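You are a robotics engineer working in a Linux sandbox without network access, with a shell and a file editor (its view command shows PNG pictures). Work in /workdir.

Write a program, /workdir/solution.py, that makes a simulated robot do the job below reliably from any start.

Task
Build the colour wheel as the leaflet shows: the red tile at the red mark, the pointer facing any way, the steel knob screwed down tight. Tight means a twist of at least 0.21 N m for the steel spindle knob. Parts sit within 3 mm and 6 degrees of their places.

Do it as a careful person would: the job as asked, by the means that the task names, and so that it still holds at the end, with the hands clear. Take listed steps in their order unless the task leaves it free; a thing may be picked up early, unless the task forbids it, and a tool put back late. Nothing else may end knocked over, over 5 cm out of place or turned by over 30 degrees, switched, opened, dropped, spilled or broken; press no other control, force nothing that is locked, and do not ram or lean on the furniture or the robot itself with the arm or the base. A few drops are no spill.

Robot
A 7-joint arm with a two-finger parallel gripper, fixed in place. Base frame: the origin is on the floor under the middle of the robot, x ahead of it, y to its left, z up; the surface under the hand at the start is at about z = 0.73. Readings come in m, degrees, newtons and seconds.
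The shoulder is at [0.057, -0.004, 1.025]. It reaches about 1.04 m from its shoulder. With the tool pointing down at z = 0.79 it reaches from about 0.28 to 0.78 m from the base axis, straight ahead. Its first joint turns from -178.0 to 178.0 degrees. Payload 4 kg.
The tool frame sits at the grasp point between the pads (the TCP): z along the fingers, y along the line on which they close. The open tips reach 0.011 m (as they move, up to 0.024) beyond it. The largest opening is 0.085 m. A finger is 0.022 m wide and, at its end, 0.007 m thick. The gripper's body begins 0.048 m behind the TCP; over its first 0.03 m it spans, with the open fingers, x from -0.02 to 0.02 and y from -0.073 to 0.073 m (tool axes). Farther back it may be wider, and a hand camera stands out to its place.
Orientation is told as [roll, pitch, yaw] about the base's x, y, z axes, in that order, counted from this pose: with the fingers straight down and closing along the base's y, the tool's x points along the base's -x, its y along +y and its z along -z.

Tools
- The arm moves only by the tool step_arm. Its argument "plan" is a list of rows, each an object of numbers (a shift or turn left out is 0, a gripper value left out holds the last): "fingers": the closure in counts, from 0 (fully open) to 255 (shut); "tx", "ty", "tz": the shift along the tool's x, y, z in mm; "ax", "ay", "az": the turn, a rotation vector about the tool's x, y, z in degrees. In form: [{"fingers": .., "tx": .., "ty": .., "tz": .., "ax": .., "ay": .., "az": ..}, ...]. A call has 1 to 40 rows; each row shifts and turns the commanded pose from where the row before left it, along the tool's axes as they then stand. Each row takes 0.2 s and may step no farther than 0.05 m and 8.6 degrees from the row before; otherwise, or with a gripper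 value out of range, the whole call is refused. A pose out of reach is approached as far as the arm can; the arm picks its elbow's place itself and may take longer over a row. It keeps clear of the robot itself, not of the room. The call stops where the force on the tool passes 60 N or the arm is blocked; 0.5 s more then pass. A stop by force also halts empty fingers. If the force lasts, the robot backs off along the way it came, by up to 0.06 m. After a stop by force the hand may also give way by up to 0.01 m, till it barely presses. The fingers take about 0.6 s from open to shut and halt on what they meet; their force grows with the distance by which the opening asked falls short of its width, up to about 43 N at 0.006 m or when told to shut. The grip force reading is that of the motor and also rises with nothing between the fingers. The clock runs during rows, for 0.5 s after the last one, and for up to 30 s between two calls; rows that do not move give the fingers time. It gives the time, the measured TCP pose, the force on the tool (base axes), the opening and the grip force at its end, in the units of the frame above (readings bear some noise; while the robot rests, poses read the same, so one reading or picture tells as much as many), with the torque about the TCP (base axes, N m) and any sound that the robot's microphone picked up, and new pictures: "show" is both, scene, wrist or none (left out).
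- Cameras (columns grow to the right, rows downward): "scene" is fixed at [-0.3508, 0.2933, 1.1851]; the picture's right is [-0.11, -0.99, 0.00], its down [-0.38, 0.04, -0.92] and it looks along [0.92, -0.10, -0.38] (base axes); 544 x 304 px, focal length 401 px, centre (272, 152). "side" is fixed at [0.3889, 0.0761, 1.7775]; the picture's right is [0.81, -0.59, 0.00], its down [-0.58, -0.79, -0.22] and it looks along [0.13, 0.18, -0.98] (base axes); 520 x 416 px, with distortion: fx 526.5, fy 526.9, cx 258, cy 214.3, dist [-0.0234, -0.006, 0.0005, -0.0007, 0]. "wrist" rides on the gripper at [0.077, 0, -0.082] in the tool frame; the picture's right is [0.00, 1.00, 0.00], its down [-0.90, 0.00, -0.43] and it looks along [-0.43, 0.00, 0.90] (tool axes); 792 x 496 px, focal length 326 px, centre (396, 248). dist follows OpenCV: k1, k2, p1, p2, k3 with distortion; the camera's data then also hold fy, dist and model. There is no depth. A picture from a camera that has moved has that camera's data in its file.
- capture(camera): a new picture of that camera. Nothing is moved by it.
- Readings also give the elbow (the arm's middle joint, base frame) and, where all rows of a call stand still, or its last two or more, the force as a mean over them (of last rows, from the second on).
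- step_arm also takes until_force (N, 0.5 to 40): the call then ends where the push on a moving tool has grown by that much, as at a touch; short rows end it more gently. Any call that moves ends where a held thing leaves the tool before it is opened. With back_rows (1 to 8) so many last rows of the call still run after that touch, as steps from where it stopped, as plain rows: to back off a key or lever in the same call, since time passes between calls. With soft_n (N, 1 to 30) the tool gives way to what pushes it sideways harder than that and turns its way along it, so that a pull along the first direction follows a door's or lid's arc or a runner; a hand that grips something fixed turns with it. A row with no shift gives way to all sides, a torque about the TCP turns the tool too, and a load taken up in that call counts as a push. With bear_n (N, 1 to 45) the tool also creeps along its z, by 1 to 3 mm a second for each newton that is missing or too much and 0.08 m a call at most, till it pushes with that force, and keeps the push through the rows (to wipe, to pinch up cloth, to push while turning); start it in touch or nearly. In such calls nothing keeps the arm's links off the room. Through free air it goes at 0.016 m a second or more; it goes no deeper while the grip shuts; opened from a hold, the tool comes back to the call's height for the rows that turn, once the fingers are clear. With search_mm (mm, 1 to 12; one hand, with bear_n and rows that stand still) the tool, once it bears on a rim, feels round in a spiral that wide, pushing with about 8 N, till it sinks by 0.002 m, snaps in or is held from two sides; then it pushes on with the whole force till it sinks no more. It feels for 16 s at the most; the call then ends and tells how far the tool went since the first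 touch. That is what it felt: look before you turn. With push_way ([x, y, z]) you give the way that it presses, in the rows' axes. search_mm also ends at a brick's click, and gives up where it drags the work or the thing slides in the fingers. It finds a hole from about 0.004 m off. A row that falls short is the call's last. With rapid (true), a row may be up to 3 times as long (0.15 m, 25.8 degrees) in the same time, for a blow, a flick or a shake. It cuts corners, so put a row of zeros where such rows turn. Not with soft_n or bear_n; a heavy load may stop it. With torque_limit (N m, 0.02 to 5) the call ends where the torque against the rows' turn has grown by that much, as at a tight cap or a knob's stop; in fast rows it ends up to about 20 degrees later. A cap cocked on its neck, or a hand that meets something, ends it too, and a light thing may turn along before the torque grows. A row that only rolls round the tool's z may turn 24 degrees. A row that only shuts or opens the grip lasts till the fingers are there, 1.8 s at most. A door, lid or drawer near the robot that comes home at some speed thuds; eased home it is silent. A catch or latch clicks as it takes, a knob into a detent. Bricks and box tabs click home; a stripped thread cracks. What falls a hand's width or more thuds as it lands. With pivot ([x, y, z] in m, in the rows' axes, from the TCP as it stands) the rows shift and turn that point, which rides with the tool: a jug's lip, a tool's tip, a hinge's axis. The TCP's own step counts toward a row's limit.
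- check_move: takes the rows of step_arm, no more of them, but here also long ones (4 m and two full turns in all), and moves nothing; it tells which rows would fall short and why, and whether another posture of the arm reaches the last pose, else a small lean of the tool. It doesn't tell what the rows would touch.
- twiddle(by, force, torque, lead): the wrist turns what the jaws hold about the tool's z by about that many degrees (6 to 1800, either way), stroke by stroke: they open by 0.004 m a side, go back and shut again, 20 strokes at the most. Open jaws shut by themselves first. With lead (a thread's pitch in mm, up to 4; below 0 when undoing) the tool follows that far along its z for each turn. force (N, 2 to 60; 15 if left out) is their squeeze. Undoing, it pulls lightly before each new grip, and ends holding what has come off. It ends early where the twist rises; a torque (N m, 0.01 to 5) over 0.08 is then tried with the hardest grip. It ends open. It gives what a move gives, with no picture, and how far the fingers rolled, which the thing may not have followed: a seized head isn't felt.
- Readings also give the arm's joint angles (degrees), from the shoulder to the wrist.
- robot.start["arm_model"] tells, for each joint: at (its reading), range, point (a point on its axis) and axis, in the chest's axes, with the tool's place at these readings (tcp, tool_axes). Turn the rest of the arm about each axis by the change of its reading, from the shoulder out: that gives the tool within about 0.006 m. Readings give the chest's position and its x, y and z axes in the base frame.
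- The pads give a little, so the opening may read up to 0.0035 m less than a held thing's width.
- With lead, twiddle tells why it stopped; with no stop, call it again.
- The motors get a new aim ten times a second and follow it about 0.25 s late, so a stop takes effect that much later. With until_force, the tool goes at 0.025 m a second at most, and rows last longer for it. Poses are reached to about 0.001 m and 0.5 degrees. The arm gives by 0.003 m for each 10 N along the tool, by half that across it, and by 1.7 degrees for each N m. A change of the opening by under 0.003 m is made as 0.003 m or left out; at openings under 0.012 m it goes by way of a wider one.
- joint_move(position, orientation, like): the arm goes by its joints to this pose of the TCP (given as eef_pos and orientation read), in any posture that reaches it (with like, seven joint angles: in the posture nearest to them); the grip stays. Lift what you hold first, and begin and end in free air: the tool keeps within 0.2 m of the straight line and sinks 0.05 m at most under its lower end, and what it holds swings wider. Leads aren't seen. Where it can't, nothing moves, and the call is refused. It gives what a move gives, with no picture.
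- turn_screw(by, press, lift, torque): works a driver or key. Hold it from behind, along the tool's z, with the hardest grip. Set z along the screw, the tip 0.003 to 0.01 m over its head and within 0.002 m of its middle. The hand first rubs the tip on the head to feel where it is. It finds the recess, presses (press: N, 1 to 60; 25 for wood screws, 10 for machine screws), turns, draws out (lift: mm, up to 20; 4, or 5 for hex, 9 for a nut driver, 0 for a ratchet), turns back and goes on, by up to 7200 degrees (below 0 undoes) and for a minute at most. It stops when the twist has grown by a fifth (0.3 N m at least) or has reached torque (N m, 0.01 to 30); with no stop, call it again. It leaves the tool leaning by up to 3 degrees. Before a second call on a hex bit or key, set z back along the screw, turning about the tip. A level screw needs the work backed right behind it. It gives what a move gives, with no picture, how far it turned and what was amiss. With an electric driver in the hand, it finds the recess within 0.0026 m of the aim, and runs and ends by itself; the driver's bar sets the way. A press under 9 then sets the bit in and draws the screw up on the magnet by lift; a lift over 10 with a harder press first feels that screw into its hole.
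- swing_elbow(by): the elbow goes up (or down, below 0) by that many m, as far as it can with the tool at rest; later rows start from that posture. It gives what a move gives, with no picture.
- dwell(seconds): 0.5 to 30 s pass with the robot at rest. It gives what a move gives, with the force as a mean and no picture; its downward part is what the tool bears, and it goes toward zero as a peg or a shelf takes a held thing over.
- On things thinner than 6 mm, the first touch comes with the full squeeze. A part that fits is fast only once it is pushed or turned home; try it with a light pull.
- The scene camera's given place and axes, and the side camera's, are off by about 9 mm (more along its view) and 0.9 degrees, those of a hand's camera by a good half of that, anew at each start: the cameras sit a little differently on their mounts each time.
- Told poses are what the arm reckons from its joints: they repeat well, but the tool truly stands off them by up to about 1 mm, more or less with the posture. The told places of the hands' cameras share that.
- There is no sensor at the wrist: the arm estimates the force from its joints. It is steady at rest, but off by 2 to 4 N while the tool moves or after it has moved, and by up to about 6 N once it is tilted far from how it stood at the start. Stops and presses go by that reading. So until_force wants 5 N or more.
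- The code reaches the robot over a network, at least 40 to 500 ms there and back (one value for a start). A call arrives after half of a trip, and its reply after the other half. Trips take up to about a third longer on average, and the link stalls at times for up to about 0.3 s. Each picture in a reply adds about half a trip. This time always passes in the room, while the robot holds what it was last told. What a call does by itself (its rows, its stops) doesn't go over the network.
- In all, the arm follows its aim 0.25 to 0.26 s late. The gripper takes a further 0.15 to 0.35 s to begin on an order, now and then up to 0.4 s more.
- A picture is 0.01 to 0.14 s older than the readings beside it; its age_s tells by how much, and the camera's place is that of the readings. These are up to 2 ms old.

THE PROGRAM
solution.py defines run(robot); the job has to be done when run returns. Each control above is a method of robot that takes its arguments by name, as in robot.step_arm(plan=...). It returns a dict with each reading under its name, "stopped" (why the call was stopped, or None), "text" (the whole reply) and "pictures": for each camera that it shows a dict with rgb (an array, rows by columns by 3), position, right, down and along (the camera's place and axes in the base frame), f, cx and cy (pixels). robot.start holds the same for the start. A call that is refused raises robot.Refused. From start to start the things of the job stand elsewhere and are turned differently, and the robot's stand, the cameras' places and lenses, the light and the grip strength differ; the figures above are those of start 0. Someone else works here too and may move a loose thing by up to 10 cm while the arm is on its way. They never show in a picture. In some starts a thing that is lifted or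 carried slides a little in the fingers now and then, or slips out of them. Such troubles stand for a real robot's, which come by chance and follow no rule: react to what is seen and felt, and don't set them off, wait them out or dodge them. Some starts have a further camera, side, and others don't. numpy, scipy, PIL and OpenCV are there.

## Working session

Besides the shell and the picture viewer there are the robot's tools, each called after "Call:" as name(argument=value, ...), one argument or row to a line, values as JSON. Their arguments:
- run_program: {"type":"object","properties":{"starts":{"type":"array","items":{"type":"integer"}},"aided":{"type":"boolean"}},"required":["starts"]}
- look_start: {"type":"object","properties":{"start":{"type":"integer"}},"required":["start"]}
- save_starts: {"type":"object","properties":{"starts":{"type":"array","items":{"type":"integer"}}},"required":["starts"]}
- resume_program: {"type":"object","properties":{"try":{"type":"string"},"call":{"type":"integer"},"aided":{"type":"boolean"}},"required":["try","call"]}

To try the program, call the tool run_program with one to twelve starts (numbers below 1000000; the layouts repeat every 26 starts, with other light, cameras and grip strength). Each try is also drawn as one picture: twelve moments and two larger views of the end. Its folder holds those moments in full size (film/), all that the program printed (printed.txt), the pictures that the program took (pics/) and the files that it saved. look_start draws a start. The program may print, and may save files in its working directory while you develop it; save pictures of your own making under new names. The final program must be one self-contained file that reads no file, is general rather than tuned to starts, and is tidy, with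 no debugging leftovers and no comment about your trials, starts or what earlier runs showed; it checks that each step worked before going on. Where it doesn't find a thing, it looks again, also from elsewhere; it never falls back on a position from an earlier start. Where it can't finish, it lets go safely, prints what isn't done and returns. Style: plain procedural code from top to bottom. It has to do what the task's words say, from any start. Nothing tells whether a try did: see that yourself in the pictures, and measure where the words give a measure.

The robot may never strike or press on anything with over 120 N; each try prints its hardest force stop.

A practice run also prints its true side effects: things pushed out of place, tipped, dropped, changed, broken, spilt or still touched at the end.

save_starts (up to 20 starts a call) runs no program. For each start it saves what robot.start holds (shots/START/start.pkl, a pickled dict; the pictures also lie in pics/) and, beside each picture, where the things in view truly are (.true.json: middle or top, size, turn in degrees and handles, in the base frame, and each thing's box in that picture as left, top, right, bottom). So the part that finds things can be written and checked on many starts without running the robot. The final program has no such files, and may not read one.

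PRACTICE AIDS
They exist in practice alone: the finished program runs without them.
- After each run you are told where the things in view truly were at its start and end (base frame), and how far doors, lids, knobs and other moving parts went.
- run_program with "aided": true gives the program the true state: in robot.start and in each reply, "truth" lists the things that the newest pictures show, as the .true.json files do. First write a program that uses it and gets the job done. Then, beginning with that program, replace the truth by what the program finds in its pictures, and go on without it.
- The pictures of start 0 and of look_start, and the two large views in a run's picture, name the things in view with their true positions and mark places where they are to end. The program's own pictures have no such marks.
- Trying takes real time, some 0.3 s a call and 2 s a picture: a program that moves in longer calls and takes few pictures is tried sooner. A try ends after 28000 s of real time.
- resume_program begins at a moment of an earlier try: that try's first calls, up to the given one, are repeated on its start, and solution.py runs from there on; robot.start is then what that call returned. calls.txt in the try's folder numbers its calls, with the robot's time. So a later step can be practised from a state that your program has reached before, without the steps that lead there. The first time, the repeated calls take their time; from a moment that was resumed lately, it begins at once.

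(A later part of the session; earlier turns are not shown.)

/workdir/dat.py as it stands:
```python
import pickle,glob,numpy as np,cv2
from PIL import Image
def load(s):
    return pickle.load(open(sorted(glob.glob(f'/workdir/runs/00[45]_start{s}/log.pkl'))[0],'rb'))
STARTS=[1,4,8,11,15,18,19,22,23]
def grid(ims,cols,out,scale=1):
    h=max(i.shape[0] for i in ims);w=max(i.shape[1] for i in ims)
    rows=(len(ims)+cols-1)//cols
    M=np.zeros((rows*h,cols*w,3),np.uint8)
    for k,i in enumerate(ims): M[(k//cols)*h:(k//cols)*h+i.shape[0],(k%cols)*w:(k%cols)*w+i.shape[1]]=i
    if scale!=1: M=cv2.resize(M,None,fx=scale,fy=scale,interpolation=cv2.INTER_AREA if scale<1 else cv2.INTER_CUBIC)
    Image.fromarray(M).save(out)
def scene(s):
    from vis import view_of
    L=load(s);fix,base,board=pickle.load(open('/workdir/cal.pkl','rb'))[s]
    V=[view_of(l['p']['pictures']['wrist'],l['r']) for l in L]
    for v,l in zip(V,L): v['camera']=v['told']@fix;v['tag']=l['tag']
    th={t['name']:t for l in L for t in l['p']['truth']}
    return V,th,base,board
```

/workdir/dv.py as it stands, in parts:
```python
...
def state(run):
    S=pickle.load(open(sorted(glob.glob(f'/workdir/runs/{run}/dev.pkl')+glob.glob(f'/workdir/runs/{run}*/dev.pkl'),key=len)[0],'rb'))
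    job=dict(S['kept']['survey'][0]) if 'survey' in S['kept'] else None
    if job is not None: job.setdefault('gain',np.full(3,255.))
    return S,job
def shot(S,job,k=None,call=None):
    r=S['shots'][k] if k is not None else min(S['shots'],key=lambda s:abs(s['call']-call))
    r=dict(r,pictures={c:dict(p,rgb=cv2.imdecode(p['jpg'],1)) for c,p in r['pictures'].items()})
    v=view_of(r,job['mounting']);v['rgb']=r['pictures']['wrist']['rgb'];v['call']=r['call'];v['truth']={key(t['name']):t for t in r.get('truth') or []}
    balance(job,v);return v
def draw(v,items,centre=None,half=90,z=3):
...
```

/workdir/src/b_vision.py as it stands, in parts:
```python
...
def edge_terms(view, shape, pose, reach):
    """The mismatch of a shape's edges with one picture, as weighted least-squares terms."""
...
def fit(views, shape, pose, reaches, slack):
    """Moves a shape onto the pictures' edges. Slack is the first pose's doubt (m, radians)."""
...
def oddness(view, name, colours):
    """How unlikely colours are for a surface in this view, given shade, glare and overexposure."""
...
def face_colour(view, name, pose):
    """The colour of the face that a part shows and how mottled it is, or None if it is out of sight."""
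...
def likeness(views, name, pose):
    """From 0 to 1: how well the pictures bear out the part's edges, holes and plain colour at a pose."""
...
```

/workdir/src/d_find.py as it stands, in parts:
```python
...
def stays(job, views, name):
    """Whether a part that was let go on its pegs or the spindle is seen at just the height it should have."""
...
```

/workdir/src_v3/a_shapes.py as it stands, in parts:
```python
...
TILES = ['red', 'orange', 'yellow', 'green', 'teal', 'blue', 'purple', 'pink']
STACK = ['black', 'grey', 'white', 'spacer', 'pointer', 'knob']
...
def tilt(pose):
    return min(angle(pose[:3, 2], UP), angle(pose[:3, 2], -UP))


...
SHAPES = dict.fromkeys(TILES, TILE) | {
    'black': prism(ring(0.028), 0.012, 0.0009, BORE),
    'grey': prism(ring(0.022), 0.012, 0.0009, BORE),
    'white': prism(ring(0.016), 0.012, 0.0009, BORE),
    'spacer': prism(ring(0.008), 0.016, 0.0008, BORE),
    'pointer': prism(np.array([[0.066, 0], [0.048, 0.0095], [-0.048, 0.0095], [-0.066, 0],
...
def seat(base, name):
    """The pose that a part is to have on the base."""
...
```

Call:
run_program(
  starts=[65,54,55,68,69,72,73,77,78,86,101,89],
  aided=true,
)

```text
start 65: the program ran to its end; ended at 2071 s after 573 calls; force stops 0; side effects: none; picture: runs/017_start65/film.png
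truly, at the start (base frame, m): red wheel tile middle [0.38, 0.53, 0.747], turned 10.0 degrees; orange wheel tile middle [0.631, 0.21, 0.747], turned 16.0 degrees; yellow wheel tile middle [0.346, 0.389, 0.747], turned 47.0 degrees; green wheel tile middle [0.523, -0.024, 0.747], turned -99.0 degrees; teal wheel tile middle [0.737, 0.162, 0.747], turned 33.0 degrees; blue wheel tile middle [0.159, 0.346, 0.747], turned -127.0 degrees; purple wheel tile middle [0.596, 0.032, 0.747], turned 103.0 degrees; pink wheel tile middle [0.457, 0.492, 0.747], turned -119.0 degrees; black tone disc middle [0.235, 0.405, 0.745], turned -68.0 degrees; grey tone disc middle [0.498, 0.069, 0.745], turned 15.0 degrees; white tone disc middle [0.293, 0.325, 0.745], turned 148.0 degrees; brass spacer middle [0.456, 0.011, 0.738], turned 133.0 degrees; wooden pointer middle [0.369, 0.185, 0.75], turned -45.0 degrees; steel spindle knob middle [0.449, 0.103, 0.747], turned -45.0 degrees; colour wheel board middle [0.46, 0.276, 0.738], turned -45.0 degrees; colour wheel base middle [0.481, 0.297, 0.786], turned -45.0 degrees
truly, at the end (base frame, m): red wheel tile middle [0.529, 0.346, 0.763], turned -45.0 degrees; orange wheel tile middle [0.548, 0.298, 0.763], turned -90.0 degrees; yellow wheel tile middle [0.528, 0.249, 0.763], turned -135.0 degrees; green wheel tile middle [0.481, 0.23, 0.763], turned -180.0 degrees; teal wheel tile middle [0.433, 0.25, 0.763], turned 135.0 degrees; blue wheel tile middle [0.413, 0.298, 0.763], turned 90.0 degrees; purple wheel tile middle [0.433, 0.346, 0.763], turned 45.0 degrees; pink wheel tile middle [0.48, 0.365, 0.763], turned 0.0 degrees; black tone disc middle [0.48, 0.297, 0.761], turned 45.0 degrees; grey tone disc middle [0.481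, 0.297, 0.773], turned 128.0 degrees; white tone disc middle [0.48, 0.297, 0.785], turned 64.0 degrees; brass spacer middle [0.481, 0.297, 0.799], turned 179.0 degrees; wooden pointer middle [0.48, 0.297, 0.811], turned 135.0 degrees; steel spindle knob middle [0.481, 0.297, 0.824], turned -57.0 degrees; colour wheel base middle [0.481, 0.297, 0.786], turned -45.0 degrees; colour wheel board middle [0.46, 0.276, 0.738], turned -45.0 degrees
The orange part has slipped out of the fingers.
The purple part has slipped out of the fingers.
The pink part has slipped out of the fingers.
The white part has slipped out of the fingers.
The knob part has slipped out of the fingers.
The colour wheel is built and the knob is tight.

start 54: the program ran to its end; ended at 1539 s after 485 calls; force stops 0; side effects: none; picture: runs/017_start54/film.png
truly, at the start (base frame, m): red wheel tile middle [0.454, 0.569, 0.747], turned 125.0 degrees; orange wheel tile middle [0.718, 0.237, 0.747], turned -138.0 degrees; yellow wheel tile middle [0.417, 0.389, 0.747], turned 47.0 degrees; green wheel tile middle [0.578, 0.022, 0.747], turned -50.0 degrees; teal wheel tile middle [0.787, 0.135, 0.747], turned -7.0 degrees; blue wheel tile middle [0.23, 0.395, 0.745], turned -134.0 degrees; purple wheel tile middle [0.73, 0.058, 0.746], turned 126.0 degrees; pink wheel tile middle [0.491, 0.463, 0.747], turned -138.0 degrees; black tone disc middle [0.345, 0.484, 0.745], turned 74.0 degrees; grey tone disc middle [0.635, 0.117, 0.745], turned -171.0 degrees; white tone disc middle [0.334, 0.278, 0.745], turned 23.0 degrees; brass spacer middle [0.489, 0.095, 0.747], turned -20.0 degrees; wooden pointer middle [0.44, 0.185, 0.75], turned -45.0 degrees; steel spindle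 knob middle [0.537, 0.08, 0.747], turned 110.0 degrees; colour wheel base middle [0.552, 0.297, 0.786], turned -45.0 degrees; colour wheel board middle [0.53, 0.276, 0.738], turned -45.0 degrees
truly, at the end (base frame, m): red wheel tile middle [0.6, 0.345, 0.763], turned -46.0 degrees; orange wheel tile middle [0.619, 0.297, 0.763], turned -90.0 degrees; yellow wheel tile middle [0.599, 0.249, 0.763], turned -134.0 degrees; green wheel tile middle [0.551, 0.229, 0.763], turned 0.0 degrees; teal wheel tile middle [0.504, 0.249, 0.763], turned 135.0 degrees; blue wheel tile middle [0.484, 0.297, 0.763], turned 90.0 degrees; purple wheel tile middle [0.503, 0.345, 0.763], turned 44.0 degrees; pink wheel tile middle [0.551, 0.365, 0.763], turned -1.0 degrees; black tone disc middle [0.552, 0.297, 0.761], turned -103.0 degrees; grey tone disc middle [0.552, 0.298, 0.773], turned 53.0 degrees; white tone disc middle [0.551, 0.297, 0.785], turned -92.0 degrees; brass spacer middle [0.489, 0.095, 0.747], turned -20.0 degrees; wooden pointer middle [0.44, 0.185, 0.75], turned -45.0 degrees; steel spindle knob middle [0.537, 0.08, 0.747], turned 109.0 degrees; colour wheel base middle [0.552, 0.297, 0.786], turned -45.0 degrees; colour wheel board middle [0.53, 0.276, 0.738], turned -45.0 degrees
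The green part has slipped out of the fingers.
The teal part has slipped out of the fingers.
The purple part has slipped out of the fingers.
The pink part has slipped out of the fingers.
The grey part has slipped out of the fingers.
The white part has slipped out of the fingers.
Not done: white, spacer, pointer, knob.

start 55: the program ran to its end; ended at 2109 s after 565 calls; force stops 0; side effects: none; picture: runs/017_start55/film.png
truly, at the start (base frame, m): red wheel tile middle [0.439, 0.555, 0.747], turned -23.0 degrees; orange wheel tile middle [0.689, 0.223, 0.747], turned 135.0 degrees; yellow wheel tile middle [0.417, 0.389, 0.747], turned 47.0 degrees; green wheel tile middle [0.648, -0.034, 0.744], turned -13.0 degrees; teal wheel tile middle [0.778, 0.177, 0.747], turned 42.0 degrees; blue wheel tile middle [0.307, 0.372, 0.747], turned 138.0 degrees; purple wheel tile middle [0.704, 0.103, 0.747], turned 49.0 degrees; pink wheel tile middle [0.491, 0.463, 0.747], turned -138.0 degrees; black tone disc middle [0.382, 0.481, 0.745], turned -69.0 degrees; grey tone disc middle [0.643, 0.163, 0.745], turned -45.0 degrees; white tone disc middle [0.274, 0.325, 0.745], turned -138.0 degrees; brass spacer middle [0.827, 0.219, 0.747], turned 77.0 degrees; wooden pointer middle [0.44, 0.185, 0.75], turned -45.0 degrees; steel spindle knob middle [0.52, 0.103, 0.747], turned -45.0 degrees; colour wheel board middle [0.53, 0.276, 0.738], turned -45.0 degrees; colour wheel base middle [0.551, 0.297, 0.786], turned -45.0 degrees
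truly, at the end (base frame, m): red wheel tile middle [0.599, 0.346, 0.763], turned -45.0 degrees; orange wheel tile middle [0.62, 0.297, 0.763], turned -90.0 degrees; yellow wheel tile middle [0.599, 0.249, 0.763], turned -135.0 degrees; green wheel tile middle [0.552, 0.23, 0.763], turned -180.0 degrees; teal wheel tile middle [0.504, 0.249, 0.763], turned 135.0 degrees; blue wheel tile middle [0.484, 0.297, 0.763], turned 90.0 degrees; purple wheel tile middle [0.504, 0.345, 0.763], turned 45.0 degrees; pink wheel tile middle [0.552, 0.365, 0.763], turned 0.0 degrees; black tone disc middle [0.552, 0.297, 0.761], turned 133.0 degrees; grey tone disc middle [0.551, 0.297, 0.773], turned 103.0 degrees; white tone disc middle [0.552, 0.298, 0.785], turned 65.0 degrees; brass spacer middle [0.551, 0.297, 0.799], turned 29.0 degrees; wooden pointer middle [0.552, 0.297, 0.811], turned 44.0 degrees; steel spindle knob middle [0.551, 0.297, 0.824], turned -84.0 degrees; colour wheel base middle [0.551, 0.297, 0.786], turned -45.0 degrees; colour wheel board middle [0.53, 0.276, 0.738], turned -45.0 degrees
The blue part has slipped out of the fingers.
The black part has slipped out of the fingers.
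The spacer part has slipped out of the fingers.
The pointer part has slipped out of the fingers.
The knob part has slipped out of the fingers.
The colour wheel is built and the knob is tight.

start 68: the program ran to its end; ended at 2154 s after 593 calls; force stops 0; side effects: none; picture: runs/017_start68/film.png
truly, at the start (base frame, m): red wheel tile middle [0.489, 0.453, 0.747], turned 177.0 degrees; orange wheel tile middle [0.788, 0.166, 0.747], turned -138.0 degrees; yellow wheel tile middle [0.491, 0.289, 0.747], turned -136.0 degrees; green wheel tile middle [0.689, -0.074, 0.747], turned 136.0 degrees; teal wheel tile middle [0.919, 0.115, 0.747], turned 150.0 degrees; blue wheel tile middle [0.313, 0.305, 0.747], turned -119.0 degrees; purple wheel tile middle [0.769, -0.031, 0.747], turned 148.0 degrees; pink wheel tile middle [0.562, 0.392, 0.747], turned -138.0 degrees; black tone disc middle [0.382, 0.405, 0.743], turned -71.0 degrees; grey tone disc middle [0.793, 0.071, 0.745], turned 72.0 degrees; white tone disc middle [0.404, 0.302, 0.745], turned -52.0 degrees; brass spacer middle [0.421, 0.121, 0.738], turned -46.0 degrees; wooden pointer middle [0.511, 0.115, 0.75], turned -45.0 degrees; steel spindle knob middle [0.599, 0.059, 0.747], turned -180.0 degrees; colour wheel board middle [0.601, 0.205, 0.738], turned -45.0 degrees; colour wheel base middle [0.622, 0.226, 0.786], turned -45.0 degrees
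truly, at the end (base frame, m): red wheel tile middle [0.671, 0.274, 0.763], turned -45.0 degrees; orange wheel tile middle [0.69, 0.226, 0.763], turned -90.0 degrees; yellow wheel tile middle [0.671, 0.179, 0.763], turned -135.0 degrees; green wheel tile middle [0.623, 0.158, 0.763], turned -180.0 degrees; teal wheel tile middle [0.574, 0.178, 0.763], turned 135.0 degrees; blue wheel tile middle [0.554, 0.226, 0.763], turned 90.0 degrees; purple wheel tile middle [0.575, 0.274, 0.763], turned 45.0 degrees; pink wheel tile middle [0.623, 0.294, 0.763], turned 0.0 degrees; black tone disc middle [0.623, 0.226, 0.761], turned 147.0 degrees; grey tone disc middle [0.622, 0.225, 0.773], turned 134.0 degrees; white tone disc middle [0.623, 0.227, 0.785], turned 16.0 degrees; brass spacer middle [0.622, 0.226, 0.799], turned 32.0 degrees; wooden pointer middle [0.599, 0.202, 0.779], turned -69.0 degrees; steel spindle knob middle [0.599, 0.059, 0.747], turned -180.0 degrees; colour wheel base middle [0.622, 0.226, 0.786], turned -45.0 degrees; colour wheel board middle [0.601, 0.205, 0.738], turned -45.0 degrees
The orange part has slipped out of the fingers.
The green part has slipped out of the fingers.
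The blue part has slipped out of the fingers.
The pink part has slipped out of the fingers.
The black part has slipped out of the fingers.
The white part has slipped out of the fingers.
The pointer part has slipped out of the fingers.
Not done: pointer, knob.

start 69: the program ran to its end; ended at 2098 s after 595 calls; force stops 0; side effects: none; picture: runs/017_start69/film.png
truly, at the start (base frame, m): red wheel tile middle [0.396, 0.629, 0.747], turned 49.0 degrees; orange wheel tile middle [0.682, 0.343, 0.747], turned -138.0 degrees; yellow wheel tile middle [0.382, 0.495, 0.747], turned 47.0 degrees; green wheel tile middle [0.592, 0.079, 0.747], turned -140.0 degrees; teal wheel tile middle [0.784, 0.321, 0.747], turned -174.0 degrees; blue wheel tile middle [0.201, 0.473, 0.747], turned -138.0 degrees; purple wheel tile middle [0.693, 0.2, 0.747], turned 92.0 degrees; pink wheel tile middle [0.456, 0.569, 0.747], turned -138.0 degrees; black tone disc middle [0.286, 0.355, 0.745], turned -133.0 degrees; grey tone disc middle [0.607, 0.287, 0.745], turned 12.0 degrees; white tone disc middle [0.225, 0.401, 0.742], turned -96.0 degrees; brass spacer middle [0.544, 0.099, 0.747], turned -33.0 degrees; wooden pointer middle [0.404, 0.291, 0.75], turned -45.0 degrees; steel spindle knob middle [0.487, 0.178, 0.747], turned -93.0 degrees
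truly, at the end (base frame, m): red wheel tile middle [0.564, 0.451, 0.763], turned -45.0 degrees; orange wheel tile middle [0.584, 0.404, 0.763], turned -90.0 degrees; yellow wheel tile middle [0.564, 0.355, 0.763], turned -135.0 degrees; green wheel tile middle [0.516, 0.335, 0.763], turned 180.0 degrees; teal wheel tile middle [0.468, 0.355, 0.763], turned 135.0 degrees; blue wheel tile middle [0.448, 0.404, 0.763], turned 90.0 degrees; purple wheel tile middle [0.469, 0.451, 0.763], turned 45.0 degrees; pink wheel tile middle [0.517, 0.471, 0.763], turned 0.0 degrees; black tone disc middle [0.517, 0.403, 0.761], turned 70.0 degrees; grey tone disc middle [0.516, 0.403, 0.773], turned -176.0 degrees; white tone disc middle [0.516, 0.403, 0.785], turned -80.0 degrees; brass spacer middle [0.517, 0.403, 0.799], turned 150.0 degrees; wooden pointer middle [0.516, 0.403, 0.811], turned -45.0 degrees; steel spindle knob middle [0.516, 0.403, 0.824], turned -116.0 degrees; colour wheel base middle [0.516, 0.403, 0.786], turned -45.0 degrees; colour wheel board middle [0.495, 0.382, 0.738], turned -45.0 degrees
The blue part has slipped out of the fingers.
The white part has slipped out of the fingers.
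The spacer part has slipped out of the fingers.
The pointer part has slipped out of the fingers.
The knob part has slipped out of the fingers.
The colour wheel is built and the knob is tight.

start 72: the program did not end by itself; ended at 1290 s after 363 calls; force stops 0; side effects: none; picture: runs/017_start72/film.png
truly, at the start (base frame, m): red wheel tile middle [0.437, 0.584, 0.747], turned -55.0 degrees; orange wheel tile middle [0.67, 0.241, 0.747], turned -152.0 degrees; yellow wheel tile middle [0.382, 0.424, 0.747], turned 47.0 degrees; green wheel tile middle [0.538, 0.022, 0.746], turned 138.0 degrees; teal wheel tile middle [0.777, 0.205, 0.747], turned 174.0 degrees; blue wheel tile middle [0.213, 0.356, 0.747], turned -93.0 degrees; purple wheel tile middle [0.69, 0.135, 0.747], turned 76.0 degrees; pink wheel tile middle [0.456, 0.499, 0.747], turned -138.0 degrees; black tone disc middle [0.322, 0.484, 0.745], turned -45.0 degrees; grey tone disc middle [0.593, 0.169, 0.745], turned -30.0 degrees; white tone disc middle [0.289, 0.32, 0.745], turned 20.0 degrees; brass spacer middle [0.594, 0.094, 0.747], turned 55.0 degrees; wooden pointer middle [0.404, 0.221, 0.75], turned -45.0 degrees; steel spindle knob middle [0.495, 0.101, 0.747], turned -15.0 degrees; colour wheel board middle [0.495, 0.311, 0.738], turned -45.0 degrees; colour wheel base middle [0.516, 0.333, 0.786], turned -45.0 degrees
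truly, at the end (base frame, m): red wheel tile middle [0.564, 0.381, 0.763], turned -44.0 degrees; orange wheel tile middle [0.584, 0.333, 0.763], turned -91.0 degrees; yellow wheel tile middle [0.565, 0.285, 0.763], turned -135.0 degrees; green wheel tile middle [0.517, 0.265, 0.763], turned -180.0 degrees; teal wheel tile middle [0.468, 0.284, 0.763], turned 135.0 degrees; blue wheel tile middle [0.449, 0.332, 0.763], turned 90.0 degrees; purple wheel tile middle [0.69, 0.135, 0.747], turned 76.0 degrees; pink wheel tile middle [0.456, 0.499, 0.747], turned -138.0 degrees; black tone disc middle [0.322, 0.485, 0.745], turned -45.0 degrees; grey tone disc middle [0.593, 0.169, 0.745], turned -30.0 degrees; white tone disc middle [0.289, 0.32, 0.745], turned 20.0 degrees; brass spacer middle [0.594, 0.094, 0.747], turned 55.0 degrees; wooden pointer middle [0.404, 0.221, 0.75], turned -45.0 degrees; steel spindle knob middle [0.495, 0.101, 0.747], turned -15.0 degrees; leaf cloth middle [0.917, 0.122, 0.751], its own corners [[0.838, 0.06, 0.74], [0.885, 0.138, 0.731], [0.981, 0.277, 0.74], [0.994, 0.045, 0.732]], 28% lying open; candle tin lid middle [0.863, 0.311, 0.737], turned -45.0 degrees
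The yellow part has slipped out of the fingers.
The teal part has slipped out of the fingers.

start 73: the program ran to its end; ended at 1955 s after 548 calls; force stops 0; side effects: none; picture: runs/017_start73/film.png
truly, at the start (base frame, m): red wheel tile middle [0.456, 0.551, 0.747], turned -40.0 degrees; orange wheel tile middle [0.761, 0.258, 0.747], turned -154.0 degrees; yellow wheel tile middle [0.399, 0.39, 0.747], turned -123.0 degrees; green wheel tile middle [0.57, 0.02, 0.747], turned -134.0 degrees; teal wheel tile middle [0.821, 0.158, 0.747], turned 49.0 degrees; blue wheel tile middle [0.274, 0.343, 0.747], turned 102.0 degrees; purple wheel tile middle [0.686, 0.099, 0.747], turned 77.0 degrees; pink wheel tile middle [0.459, 0.446, 0.747], turned 127.0 degrees; black tone disc middle [0.343, 0.475, 0.745], turned 69.0 degrees; grey tone disc middle [0.643, 0.163, 0.745], turned -45.0 degrees; white tone disc middle [0.348, 0.294, 0.745], turned 98.0 degrees; brass spacer middle [0.597, -0.022, 0.747], turned -156.0 degrees; wooden pointer middle [0.44, 0.185, 0.75], turned -45.0 degrees; steel spindle knob middle [0.496, 0.084, 0.747], turned -175.0 degrees; colour wheel board middle [0.53, 0.276, 0.738], turned -45.0 degrees; colour wheel base middle [0.551, 0.297, 0.786], turned -45.0 degrees
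truly, at the end (base frame, m): red wheel tile middle [0.6, 0.345, 0.763], turned -45.0 degrees; orange wheel tile middle [0.62, 0.298, 0.763], turned -90.0 degrees; yellow wheel tile middle [0.6, 0.249, 0.763], turned -135.0 degrees; green wheel tile middle [0.552, 0.229, 0.763], turned 180.0 degrees; teal wheel tile middle [0.503, 0.249, 0.763], turned 135.0 degrees; blue wheel tile middle [0.484, 0.297, 0.763], turned 89.0 degrees; purple wheel tile middle [0.504, 0.345, 0.763], turned 45.0 degrees; pink wheel tile middle [0.552, 0.365, 0.763], turned 0.0 degrees; black tone disc middle [0.552, 0.297, 0.761], turned 22.0 degrees; grey tone disc middle [0.551, 0.296, 0.773], turned 30.0 degrees; white tone disc middle [0.552, 0.298, 0.785], turned 178.0 degrees; brass spacer middle [0.551, 0.297, 0.799], turned -8.0 degrees; wooden pointer middle [0.551, 0.296, 0.811], turned -76.0 degrees; steel spindle knob middle [0.552, 0.297, 0.824], turned 158.0 degrees; colour wheel base middle [0.552, 0.297, 0.786], turned -45.0 degrees; colour wheel board middle [0.53, 0.276, 0.738], turned -45.0 degrees
The black part has slipped out of the fingers.
The grey part has slipped out of the fingers.
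The spacer part has slipped out of the fingers.
The pointer part has slipped out of the fingers.
The colour wheel is built and the knob is tight.

start 77: the program ran to its end; ended at 1915 s after 527 calls; force stops 0; side effects: none; picture: runs/017_start77/film.png
truly, at the start (base frame, m): red wheel tile middle [0.367, 0.531, 0.747], turned 165.0 degrees; orange wheel tile middle [0.631, 0.229, 0.747], turned -140.0 degrees; yellow wheel tile middle [0.374, 0.412, 0.747], turned -40.0 degrees; green wheel tile middle [0.604, 0.026, 0.747], turned -89.0 degrees; teal wheel tile middle [0.729, 0.202, 0.747], turned 133.0 degrees; blue wheel tile middle [0.247, 0.397, 0.747], turned 7.0 degrees; purple wheel tile middle [0.668, 0.138, 0.747], turned 49.0 degrees; pink wheel tile middle [0.476, 0.501, 0.747], turned 60.0 degrees; black tone disc middle [0.287, 0.487, 0.745], turned 102.0 degrees; grey tone disc middle [0.798, 0.259, 0.743], turned 166.0 degrees; white tone disc middle [0.293, 0.306, 0.745], turned 172.0 degrees; brass spacer middle [0.664, 0.056, 0.738], turned -4.0 degrees; wooden pointer middle [0.404, 0.221, 0.75], turned -45.0 degrees; steel spindle knob middle [0.544, 0.167, 0.747], turned 66.0 degrees; colour wheel board middle [0.495, 0.311, 0.738], turned -45.0 degrees; colour wheel base middle [0.516, 0.333, 0.786], turned -45.0 degrees
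truly, at the end (base frame, m): red wheel tile middle [0.564, 0.38, 0.763], turned -45.0 degrees; orange wheel tile middle [0.584, 0.333, 0.763], turned -90.0 degrees; yellow wheel tile middle [0.564, 0.285, 0.763], turned -135.0 degrees; green wheel tile middle [0.516, 0.265, 0.763], turned 180.0 degrees; teal wheel tile middle [0.468, 0.285, 0.763], turned 135.0 degrees; blue wheel tile middle [0.448, 0.332, 0.763], turned 90.0 degrees; purple wheel tile middle [0.468, 0.381, 0.763], turned 45.0 degrees; pink wheel tile middle [0.516, 0.4, 0.763], turned 0.0 degrees; black tone disc middle [0.516, 0.333, 0.761], turned -55.0 degrees; grey tone disc middle [0.516, 0.332, 0.773], turned -80.0 degrees; white tone disc middle [0.516, 0.333, 0.785], turned -61.0 degrees; brass spacer middle [0.515, 0.332, 0.799], turned 116.0 degrees; wooden pointer middle [0.516, 0.332, 0.811], turned 165.0 degrees; steel spindle knob middle [0.516, 0.332, 0.824], turned 35.0 degrees; colour wheel base middle [0.516, 0.332, 0.786], turned -45.0 degrees; colour wheel board middle [0.495, 0.311, 0.738], turned -45.0 degrees
The yellow part has slipped out of the fingers.
The teal part has slipped out of the fingers.
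The white part has slipped out of the fingers.
The colour wheel is built and the knob is tight.

start 78: the program ran to its end; ended at 2469 s after 617 calls; force stops 0; side effects: none; picture: runs/017_start78/film.png
truly, at the start (base frame, m): red wheel tile middle [0.45, 0.55, 0.747], turned -149.0 degrees; orange wheel tile middle [0.718, 0.237, 0.747], turned -138.0 degrees; yellow wheel tile middle [0.349, 0.344, 0.747], turned -16.0 degrees; green wheel tile middle [0.657, 0.002, 0.747], turned 64.0 degrees; teal wheel tile middle [0.778, 0.177, 0.747], turned 42.0 degrees; blue wheel tile middle [0.223, 0.394, 0.744], turned -70.0 degrees; purple wheel tile middle [0.728, 0.067, 0.747], turned -83.0 degrees; pink wheel tile middle [0.491, 0.463, 0.747], turned -138.0 degrees; black tone disc middle [0.329, 0.445, 0.745], turned 133.0 degrees; grey tone disc middle [0.631, 0.13, 0.745], turned -44.0 degrees; white tone disc middle [0.353, 0.252, 0.745], turned 134.0 degrees; brass spacer middle [0.505, 0.029, 0.738], turned -45.0 degrees; wooden pointer middle [0.44, 0.185, 0.75], turned -45.0 degrees; steel spindle knob middle [0.538, 0.082, 0.747], turned -48.0 degrees
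truly, at the end (base frame, m): red wheel tile middle [0.6, 0.345, 0.763], turned -45.0 degrees; orange wheel tile middle [0.619, 0.297, 0.763], turned -90.0 degrees; yellow wheel tile middle [0.6, 0.25, 0.763], turned -135.0 degrees; green wheel tile middle [0.552, 0.229, 0.763], turned -180.0 degrees; teal wheel tile middle [0.504, 0.249, 0.763], turned 135.0 degrees; blue wheel tile middle [0.484, 0.297, 0.763], turned 90.0 degrees; purple wheel tile middle [0.504, 0.345, 0.763], turned 45.0 degrees; pink wheel tile middle [0.551, 0.366, 0.763], turned -1.0 degrees; black tone disc middle [0.551, 0.297, 0.761], turned -13.0 degrees; grey tone disc middle [0.551, 0.297, 0.773], turned 155.0 degrees; white tone disc middle [0.552, 0.298, 0.785], turned -36.0 degrees; brass spacer middle [0.552, 0.298, 0.799], turned -102.0 degrees; wooden pointer middle [0.552, 0.297, 0.811], turned 104.0 degrees; steel spindle knob middle [0.552, 0.297, 0.824], turned -85.0 degrees; colour wheel base middle [0.552, 0.297, 0.786], turned -45.0 degrees; colour wheel board middle [0.53, 0.276, 0.738], turned -45.0 degrees
The yellow part has slipped out of the fingers.
The green part has slipped out of the fingers.
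The black part has slipped out of the fingers.
The white part has slipped out of the fingers.
The spacer part has slipped out of the fingers.
The pointer part has slipped out of the fingers.
The colour wheel is built and the knob is tight.

start 86: the program ran to its end; ended at 2140 s after 589 calls; force stops 0; side effects: none; picture: runs/017_start86/film.png
truly, at the start (base frame, m): red wheel tile middle [0.417, 0.511, 0.747], turned -76.0 degrees; orange wheel tile middle [0.742, 0.261, 0.747], turned 162.0 degrees; yellow wheel tile middle [0.417, 0.389, 0.747], turned 47.0 degrees; green wheel tile middle [0.612, -0.036, 0.747], turned 171.0 degrees; teal wheel tile middle [0.85, 0.175, 0.745], turned -175.0 degrees; blue wheel tile middle [0.257, 0.405, 0.747], turned 36.0 degrees; purple wheel tile middle [0.728, 0.081, 0.747], turned -64.0 degrees; pink wheel tile middle [0.491, 0.463, 0.747], turned -138.0 degrees; black tone disc middle [0.357, 0.449, 0.745], turned -45.0 degrees; grey tone disc middle [0.412, 0.144, 0.743], turned 35.0 degrees; white tone disc middle [0.379, 0.325, 0.745], turned 19.0 degrees; brass spacer middle [0.679, 0.145, 0.747], turned -116.0 degrees; wooden pointer middle [0.44, 0.185, 0.75], turned -45.0 degrees; steel spindle knob middle [0.499, 0.052, 0.74], turned 171.0 degrees; colour wheel base middle [0.551, 0.297, 0.786], turned -45.0 degrees; colour wheel board middle [0.53, 0.276, 0.738], turned -45.0 degrees
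truly, at the end (base frame, m): red wheel tile middle [0.6, 0.345, 0.763], turned -45.0 degrees; orange wheel tile middle [0.62, 0.297, 0.763], turned -90.0 degrees; yellow wheel tile middle [0.6, 0.249, 0.763], turned -135.0 degrees; green wheel tile middle [0.552, 0.229, 0.763], turned 180.0 degrees; teal wheel tile middle [0.504, 0.249, 0.763], turned 135.0 degrees; blue wheel tile middle [0.483, 0.297, 0.763], turned 90.0 degrees; purple wheel tile middle [0.503, 0.346, 0.763], turned 45.0 degrees; pink wheel tile middle [0.552, 0.365, 0.763], turned 0.0 degrees; black tone disc middle [0.551, 0.298, 0.761], turned 142.0 degrees; grey tone disc middle [0.551, 0.298, 0.773], turned 112.0 degrees; white tone disc middle [0.551, 0.297, 0.785], turned -118.0 degrees; brass spacer middle [0.551, 0.298, 0.799], turned 60.0 degrees; wooden pointer middle [0.552, 0.298, 0.811], turned -46.0 degrees; steel spindle knob middle [0.552, 0.297, 0.824], turned -147.0 degrees; colour wheel base middle [0.552, 0.297, 0.786], turned -45.0 degrees; colour wheel board middle [0.53, 0.276, 0.738], turned -45.0 degrees
The blue part has slipped out of the fingers.
The black part has slipped out of the fingers.
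The grey part has slipped out of the fingers.
The white part has slipped out of the fingers.
The pointer part has slipped out of the fingers.
The colour wheel is built and the knob is tight.

start 101: the program ran to its end; ended at 1862 s after 519 calls; force stops 0; side effects: none; picture: runs/017_start101/film.png
truly, at the start (base frame, m): red wheel tile middle [0.454, 0.569, 0.747], turned 164.0 degrees; orange wheel tile middle [0.718, 0.237, 0.747], turned -138.0 degrees; yellow wheel tile middle [0.401, 0.363, 0.747], turned 138.0 degrees; green wheel tile middle [0.701, 0.022, 0.745], turned -53.0 degrees; teal wheel tile middle [0.817, 0.149, 0.747], turned 171.0 degrees; blue wheel tile middle [0.278, 0.399, 0.747], turned 46.0 degrees; purple wheel tile middle [0.719, 0.108, 0.747], turned -63.0 degrees; pink wheel tile middle [0.491, 0.463, 0.747], turned -138.0 degrees; black tone disc middle [0.346, 0.495, 0.745], turned -18.0 degrees; grey tone disc middle [0.643, 0.163, 0.745], turned -45.0 degrees; white tone disc middle [0.571, 0.12, 0.745], turned 21.0 degrees; brass spacer middle [0.835, 0.241, 0.738], turned 137.0 degrees; wooden pointer middle [0.44, 0.185, 0.75], turned -45.0 degrees; steel spindle knob middle [0.507, 0.047, 0.742], turned -79.0 degrees; colour wheel board middle [0.53, 0.276, 0.738], turned -45.0 degrees; colour wheel base middle [0.551, 0.297, 0.786], turned -45.0 degrees
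truly, at the end (base frame, m): red wheel tile middle [0.6, 0.345, 0.763], turned -44.0 degrees; orange wheel tile middle [0.62, 0.298, 0.763], turned -89.0 degrees; yellow wheel tile middle [0.6, 0.25, 0.763], turned -135.0 degrees; green wheel tile middle [0.551, 0.23, 0.763], turned -180.0 degrees; teal wheel tile middle [0.503, 0.249, 0.763], turned 135.0 degrees; blue wheel tile middle [0.484, 0.298, 0.763], turned 91.0 degrees; purple wheel tile middle [0.503, 0.345, 0.763], turned 46.0 degrees; pink wheel tile middle [0.551, 0.365, 0.763], turned 1.0 degrees; black tone disc middle [0.552, 0.297, 0.761], turned -105.0 degrees; grey tone disc middle [0.552, 0.297, 0.773], turned 100.0 degrees; white tone disc middle [0.551, 0.297, 0.785], turned 162.0 degrees; brass spacer middle [0.552, 0.297, 0.799], turned -29.0 degrees; wooden pointer middle [0.551, 0.297, 0.811], turned 134.0 degrees; steel spindle knob middle [0.551, 0.297, 0.824], turned -27.0 degrees; colour wheel base middle [0.551, 0.297, 0.786], turned -45.0 degrees; colour wheel board middle [0.53, 0.276, 0.738], turned -45.0 degrees
The yellow part has slipped out of the fingers.
The pink part has slipped out of the fingers.
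The black part has slipped out of the fingers.
The colour wheel is built and the knob is tight.

start 89: the program ran to its end; ended at 2008 s after 574 calls; force stops 0; side effects: wheel gold on the floor; picture: runs/017_start89/film.png
truly, at the start (base frame, m): red wheel tile middle [0.373, 0.612, 0.747], turned -52.0 degrees; orange wheel tile middle [0.684, 0.332, 0.747], turned -49.0 degrees; yellow wheel tile middle [0.29, 0.44, 0.747], turned -123.0 degrees; green wheel tile middle [0.586, 0.093, 0.747], turned -12.0 degrees; teal wheel tile middle [0.773, 0.242, 0.746], turned 35.0 degrees; blue wheel tile middle [0.16, 0.426, 0.747], turned 32.0 degrees; purple wheel tile middle [0.633, 0.173, 0.747], turned 49.0 degrees; pink wheel tile middle [0.421, 0.534, 0.747], turned -138.0 degrees; black tone disc middle [0.204, 0.513, 0.743], turned 40.0 degrees; grey tone disc middle [0.554, 0.199, 0.745], turned -123.0 degrees; white tone disc middle [0.286, 0.524, 0.745], turned -66.0 degrees; brass spacer middle [0.236, 0.307, 0.738], turned 136.0 degrees; wooden pointer middle [0.369, 0.256, 0.75], turned -45.0 degrees; steel spindle knob middle [0.434, 0.175, 0.747], turned 14.0 degrees; colour wheel base middle [0.481, 0.368, 0.786], turned -45.0 degrees; colour wheel board middle [0.46, 0.346, 0.738], turned -45.0 degrees
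truly, at the end (base frame, m): red wheel tile middle [0.529, 0.416, 0.763], turned -45.0 degrees; orange wheel tile middle [0.549, 0.367, 0.763], turned -90.0 degrees; yellow wheel tile middle [0.529, 0.32, 0.763], turned -135.0 degrees; green wheel tile middle [0.481, 0.299, 0.763], turned 180.0 degrees; teal wheel tile middle [0.433, 0.32, 0.763], turned 135.0 degrees; blue wheel tile middle [0.413, 0.367, 0.763], turned 90.0 degrees; purple wheel tile middle [0.432, 0.416, 0.763], turned 45.0 degrees; pink wheel tile middle [0.48, 0.436, 0.763], turned 0.0 degrees; black tone disc middle [0.48, 0.367, 0.761], turned 88.0 degrees; grey tone disc middle [0.481, 0.368, 0.773], turned 8.0 degrees; white tone disc middle [0.481, 0.368, 0.785], turned -47.0 degrees; brass spacer middle [1.41, 2.743, 0.008], turned 49.0 degrees; wooden pointer middle [0.369, 0.256, 0.75], turned -45.0 degrees; steel spindle knob middle [0.434, 0.175, 0.747], turned 14.0 degrees; colour wheel board middle [0.46, 0.346, 0.738], turned -45.0 degrees; colour wheel base middle [0.481, 0.368, 0.786], turned -45.0 degrees
The red part has slipped out of the fingers.
The black part has slipped out of the fingers.
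The grey part has slipped out of the fingers.
The spacer part has slipped out of the fingers.
Not done: spacer, pointer, knob.
```

```bash
cd /workdir; ls runs/017_start72; cat runs/017_start72/printed.txt; tail -25 runs/017_start72/calls.txt | tr '\n' ';'; echo; for s in 54 68; do echo == $s; grep -v '^2' runs/017_start$s/dev.log | grep -v 'twiddle\|knob [-0-9]\|DONE\| hold ' | cut -c1-150 | awk '{k=$0; sub(/^. \[[0-9]+\] */,"",k); if(k!=p) print; p=k}' | tail -22; done
```

```text
calls.txt
film
film.png
pics
printed.txt
solution.py
The yellow part has slipped out of the fingers.
The teal part has slipped out of the fingers.
339 1204.8 s step_arm;340 1205.8 s step_arm;341 1207.8 s step_arm;342 1210.6 s step_arm;343 1212.9 s step_arm;344 1214.7 s step_arm;345 1223.5 s step_arm;346 1224.4 s step_arm;347 1226.1 s step_arm;348 1229.3 s step_arm;349 1230.8 s step_arm;350 1232.4 s step_arm;351 1234.0 s step_arm;352 1242.8 s step_arm;353 1248.3 s step_arm;354 1250.1 s step_arm;355 1251.1 s step_arm;356 1260.2 s step_arm;357 1267.0 s step_arm;358 1268.1 s step_arm;359 1277.0 s step_arm;360 1278.0 s step_arm;361 1287.4 s step_arm;362 1288.7 s step_arm;363 1289.7 s step_arm;
== 54
1 [133] INJECT green 23 / 29 [0.5576, 0.2294, 0.8381] 0.0
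1 [184] INJECT teal 4 / 34 [0.7341, 0.1545, 0.8054] 0.0
1 [261]    text step_arm stopped in row 5: the held thing left the tool; the commanded pose is now the measured one
1 [312] INJECT pink 15 / 27 [0.5367, 0.3916, 0.8196] 0.0
1 [337]  enter pink True [-0.3  0.5 13.4  0.2 -0.3 -0.8] [0.5, 1.2, 1.6]
1 [338]    text step_arm the tool went since the first touch: [-0.0005, -0.0007, -0.0122] | stopped in row 3: it sank and bears again, or is held from
1 [338] t: 1041.8 eef_pos: [0.5425, 0.3649, 0.785] orientation: [0.8, -19.7, -1.2] ft_force: [1.5, 2.1, -1.3] mean force: [0.22, 1.5, 4.47] wrist_torq
1 [391] INJECT grey 5 / 40 [0.6266, 0.1429, 0.7875] 0.0
1 [434] INJECT white 19 / 23 [0.5513, 0.2974, 0.8843] 0.0
1 [440]  unseen white 0.45
1 [448]  unseen white 0.41
1 [456]  unseen white 0.37
1 [464]  unseen white 0.36
1 [472]  unseen white 0.34
1 [480]  unseen white 0.3
1 [485] cpu 165 pictures 126
== 68
1 [76] INJECT orange 5 / 16 [0.7332, 0.1907, 0.8279] 0.0
1 [153] INJECT green 2 / 14 [0.6615, 0.005, 0.8041] 0.0
1 [234] INJECT blue 7 / 27 [0.4044, 0.2751, 0.82] 0.0
1 [246]  unseen white 0.23
1 [317]    text step_arm stopped in row 8: the held thing left the tool; the commanded pose is now the measured one
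1 [317]   rebase stopped in row 8: the held thing left the tool; the commanded pose is now the measured one [ 0.5  0.3 -0.8 -0.2  0.1  1.6] [1.0, -1.4
1 [367]    text step_arm stopped in row 7: the held thing left the tool; the commanded pose is now the measured one
1 [441] INJECT white 5 / 19 [0.4973, 0.2676, 0.8195] 0.0
1 [476]  stays white [0.59 0.37 0.4  0.5  0.35] err [-0.2 -3.  -1.2] tilt 0/0
1 [522] INJECT pointer 8 / 14 [0.6222, 0.2239, 0.8794] 0.0
1 [533]  no grasp pointer
1 [593] cpu 260 pictures 143
```

View /workdir/runs/017_start72/film.png

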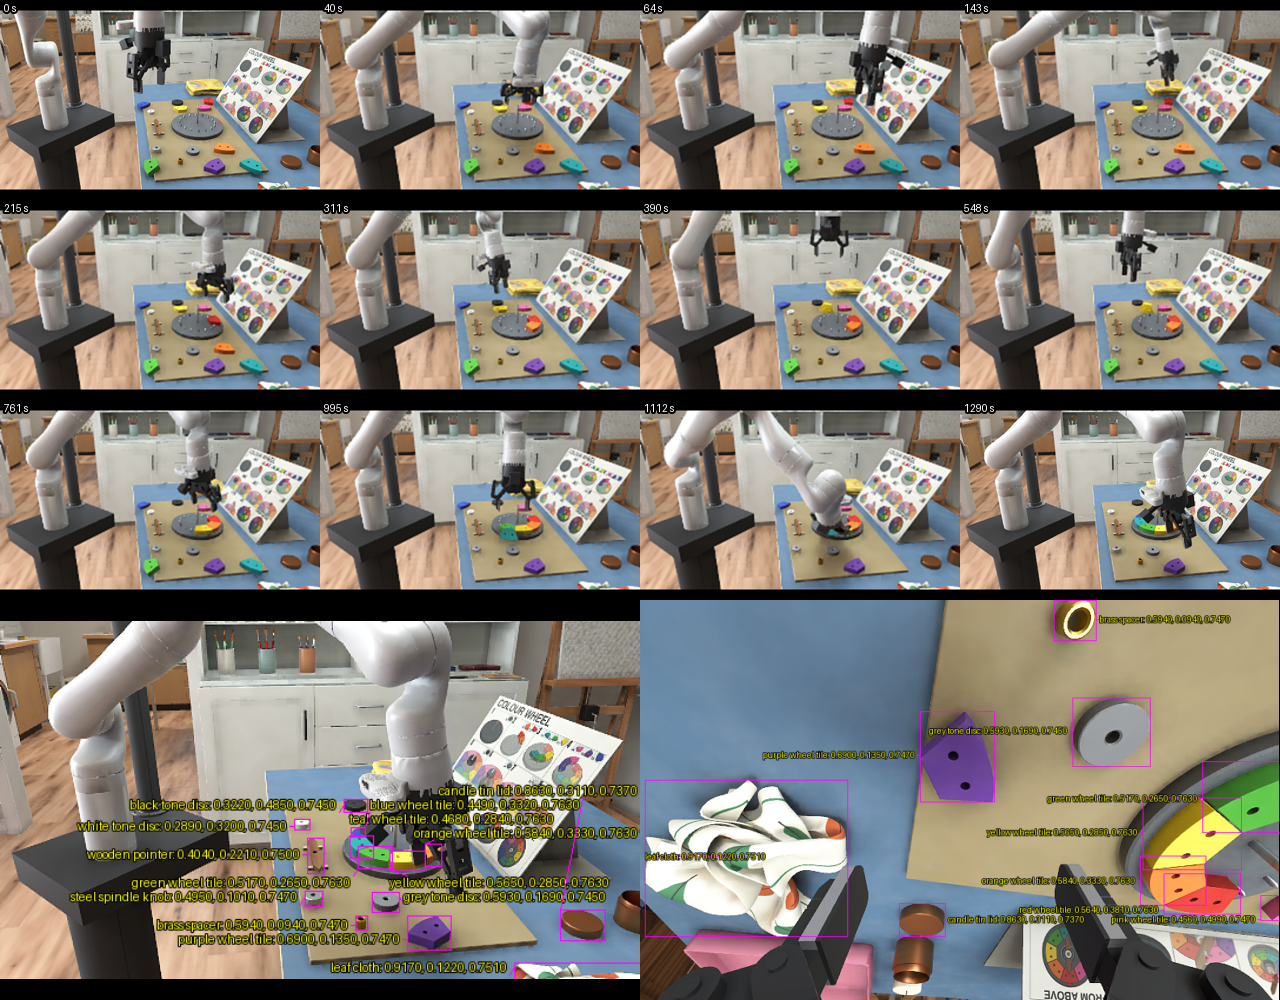

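```bash
cd /workdir && ls -l --time-style=full-iso runs/017_start72/pics | tail -8 | cut -c24-; for d in runs/017*; do echo $d $(stat -c %y $d/calls.txt | cut -c12-19) $(stat -c %y $d/film.png | cut -c12-19) $(ls -t $d/pics/* | head -1 | xargs stat -c %y | cut -c12-19) $(ls $d/pics | wc -l) $(du -sm $d | cut -f1) $(tail -1 $d/dev.log 2>/dev/null); done; free -m; df -h /workdir | tail -1; ls runs/017_start72/pics | tail -4; cat runs/017_start72/pics/$(ls runs/017_start72/pics | grep json | tail -1) | head -c 900
```

```text
t    198 1970-01-01 00:00:00.000000000 +0000 408_wrist.json
t 495174 1970-01-01 00:00:00.000000000 +0000 408_wrist.png
t    199 1970-01-01 00:00:00.000000000 +0000 411_wrist.json
t 507922 1970-01-01 00:00:00.000000000 +0000 411_wrist.png
t    200 1970-01-01 00:00:00.000000000 +0000 413_wrist.json
t 442835 1970-01-01 00:00:00.000000000 +0000 413_wrist.png
t    197 1970-01-01 00:00:00.000000000 +0000 416_wrist.json
t 481549 1970-01-01 00:00:00.000000000 +0000 416_wrist.png
runs/017_start101 00:00:00 00:00:00 00:00:00 248 135 1 [519] cpu 173 pictures 121
runs/017_start54 00:00:00 00:00:00 00:00:00 258 135 1 [485] cpu 165 pictures 126
runs/017_start55 00:00:00 00:00:00 00:00:00 276 174 1 [565] cpu 155 pictures 135
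runs/017_start65 00:00:00 00:00:00 00:00:00 272 152 1 [573] cpu 152 pictures 133
runs/017_start68 00:00:00 00:00:00 00:00:00 292 165 1 [593] cpu 260 pictures 143
runs/017_start69 00:00:00 00:00:00 00:00:00 298 147 1 [595] cpu 178 pictures 146
runs/017_start72 00:00:00 00:00:00 00:00:00 234 61
runs/017_start73 00:00:00 00:00:00 00:00:00 264 149 1 [548] cpu 156 pictures 129
runs/017_start77 00:00:00 00:00:00 00:00:00 252 138 1 [527] cpu 140 pictures 123
runs/017_start78 00:00:00 00:00:00 00:00:00 292 151 1 [617] cpu 173 pictures 143
runs/017_start86 00:00:00 00:00:00 00:00:00 286 125 1 [589] cpu 198 pictures 140
runs/017_start89 00:00:00 00:00:00 00:00:00 352 160 1 [574] cpu 274 pictures 173
               total        used        free      shared  buff/cache   available
Mem:            3987         381        3547          13         288        3605
Swap:              0           0           0
/dev/vda        252G  6.9G   75G   9% /
413_wrist.json
413_wrist.png
416_wrist.json
416_wrist.png
{"position": [0.638, 0.0559, 0.9135], "right": [-0.8424, 0.5389, -0.0061], "down": [0.418, 0.6606, 0.6236], "along": [0.3401, 0.5228, -0.7818], "f": 325.9, "cx": 396.0, "cy": 248.0, "age_s": 0.047}
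```

```bash
cd /workdir && ls runs/017_start54/pics | tail -2; ls runs/017_start72/pics | grep png | tr '\n' ' ' | sed 's/_wrist.png//g'; echo; ls runs/017_start54/pics | grep png | tr '\n' ' ' | sed 's/_wrist.png//g' | cut -c1-400; python - <<'E'
from dv import *
S,job=state('017_start54');print([s['call'] for s in S['shots']][:60])
E
awk '{print $2}' runs/017_start72/calls.txt | python -c "
import sys,numpy as np
t=np.array([float(x) for x in sys.stdin]);d=np.diff(t);print([(i+2,round(x)) for i,x in enumerate(d) if x>20])"
```

```text
542_wrist.json
542_wrist.png
000_scene.png 000_side.png 000 002 005 007 010 013 016 019 021 025 028 031 034 037 042 045 048 052 056 060 069 072 082 086 088 092 096 104 115 118 122 126 129 142 145 148 150 152 155 157 159 162 164 166 168 171 173 175 177 180 182 184 187 189 191 193 196 198 200 202 204 207 209 211 213 216 219 222 230 237 240 243 252 261 265 267 270 273 281 289 293 296 299 302 314 317 319 322 324 327 329 331 334 337 339 341 343 346 349 351 353 355 358 367 369 379 382 386 389 392 398 408 411 413 416 
000_scene.png 000_side.png 000 002 005 008 011 014 016 020 023 025 028 032 037 040 043 047 051 055 065 075 079 082 085 089 098 108 111 115 119 123 133 144 147 150 154 159 171 173 177 180 184 192 201 204 208 211 215 227 230 233 235 238 246 257 261 264 268 271 277 288 291 293 296 300 310 313 316 318 322 330 341 344 347 350 353 364 367 371 373 377 384 394 396 398 400 403 406 410 418 428 430 432 434 4
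[2, 4, 6, 8, 10, 12, 14, 16, 18, 20, 22, 25, 27, 29, 32, 35, 38, 46, 55, 58, 60, 63, 66, 74, 82, 85, 88, 91, 94, 103, 113, 115, 118, 121, 125, 136, 138, 141, 144, 147, 155, 163, 166, 169, 172, 176, 187, 190, 192, 194, 197, 204, 215, 218, 221, 224, 227, 233, 243, 246]
[(34, 39)]
```

```bash
cd /workdir && grep -A3 'INJECT spacer' runs/017_start89/dev.log | cut -c1-250; grep -B1 'INJECT spacer' runs/017_start89/dev.log | head -1 | cut -c1-300; cat > t57.py <<'E'
from dv import *
ims=[]
S,job=state('017_start54');print([s['call'] for s in S['shots'] if 430<s['call']<450])
job.update(done=TILES+STACK[:2]);V=[shot(S,job,call=c) for c in (437,440)]
p=seat(job['base'],'white');print(V[0]['truth']['white'])
for v in V:
    own=fit([v],SHAPES['white'],p,[2,2],[.0003]*3+[1e-4]*3);t=edge_terms(v,SHAPES['white'],own,2);f=face_colour(v,'white',own)
    print([t['support'][t['kind']==k].mean().round(2) for k in range(3)],f,oddness(v,'white',f[0]),v['gain'])
    ims.append(draw(v,[('white',own)],half=50,z=4))
job['parts']['white']=p;print(likeness(V,'white',p),stays(job,V,'white'))
S,_=state('017_start68');job=dict(S['kept']['nograsp'][0]);p=job['parts']['pointer'];print(p.round(3),tilt(p))
for c in (530,533):
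    v=shot(S,job,call=c);ims.append(draw(v,[('pointer',p)],half=200,z=1));print(v['truth']['pointer'])
grid(ims,4,'v/a.png')
E
python t57.py
```

```text
1 [424] INJECT spacer 14 / 27 [0.4239, 0.3413, 0.8532] 0.0
1 [424]    text step_arm heard: thud
2 [424]   route level [897 897 899 903 916 928 941 941] joints [ 11.  64. -21.  65. -24.  87.  85.] want [ 52.  25.   0.  96.  13.  51. 121.]
1 [425]    text step_arm heard: thud, thud, thud
2 [422]   route level [789 789 789 789 789 797 797 797 797 805 813 821 845 845 853 853 853 869 869 877 877 877] joints [ 64.  42.  11. 105. -13.  53.   1.] want [ 12.  72.   0.  56. -56. 101. 136.]
[437, 440, 442, 444, 446, 448]
{'name': 'white tone disc', 'centre': [0.551, 0.297, 0.785], 'size': [0.031, 0.031, 0.012], 'yaw': -92.0, 'tilt': 0, 'foot_top_z': [0.779, 0.791]}
[np.float64(0.78), np.float64(0.49), np.float64(0.56)] (array([216.97 , 217.036, 212.54 ], dtype=float32), np.float64(21.781104937736522)) 4.338623 [290.409 289.2   302.832]
[np.float64(0.73), np.float64(0.61), np.float64(0.64)] (array([236.472, 235.936, 229.669], dtype=float32), np.float64(17.513447993868212)) 7.3154297 [338.782 338.378 357.551]
 stays white [0.68 0.4  0.59 0.57 0.46] [0.552 0.297 0.785] 0
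0.4773938425875975 True
[[-0.352 -0.838 -0.416  0.599]
 [ 0.936 -0.317 -0.154  0.201]
 [-0.003 -0.444  0.896  0.777]
 [ 0.     0.     0.     1.   ]] 26.358182007240988
{'name': 'wooden pointer', 'centre': [0.599, 0.202, 0.779], 'size': [0.132, 0.019, 0.009], 'yaw': -69.0, 'tilt': 27, 'foot_top_z': [0.771, 0.788]}
{'name': 'wooden pointer', 'centre': [0.599, 0.202, 0.779], 'size': [0.132, 0.019, 0.009], 'yaw': -69.0, 'tilt': 27, 'foot_top_z': [0.771, 0.788]}
```

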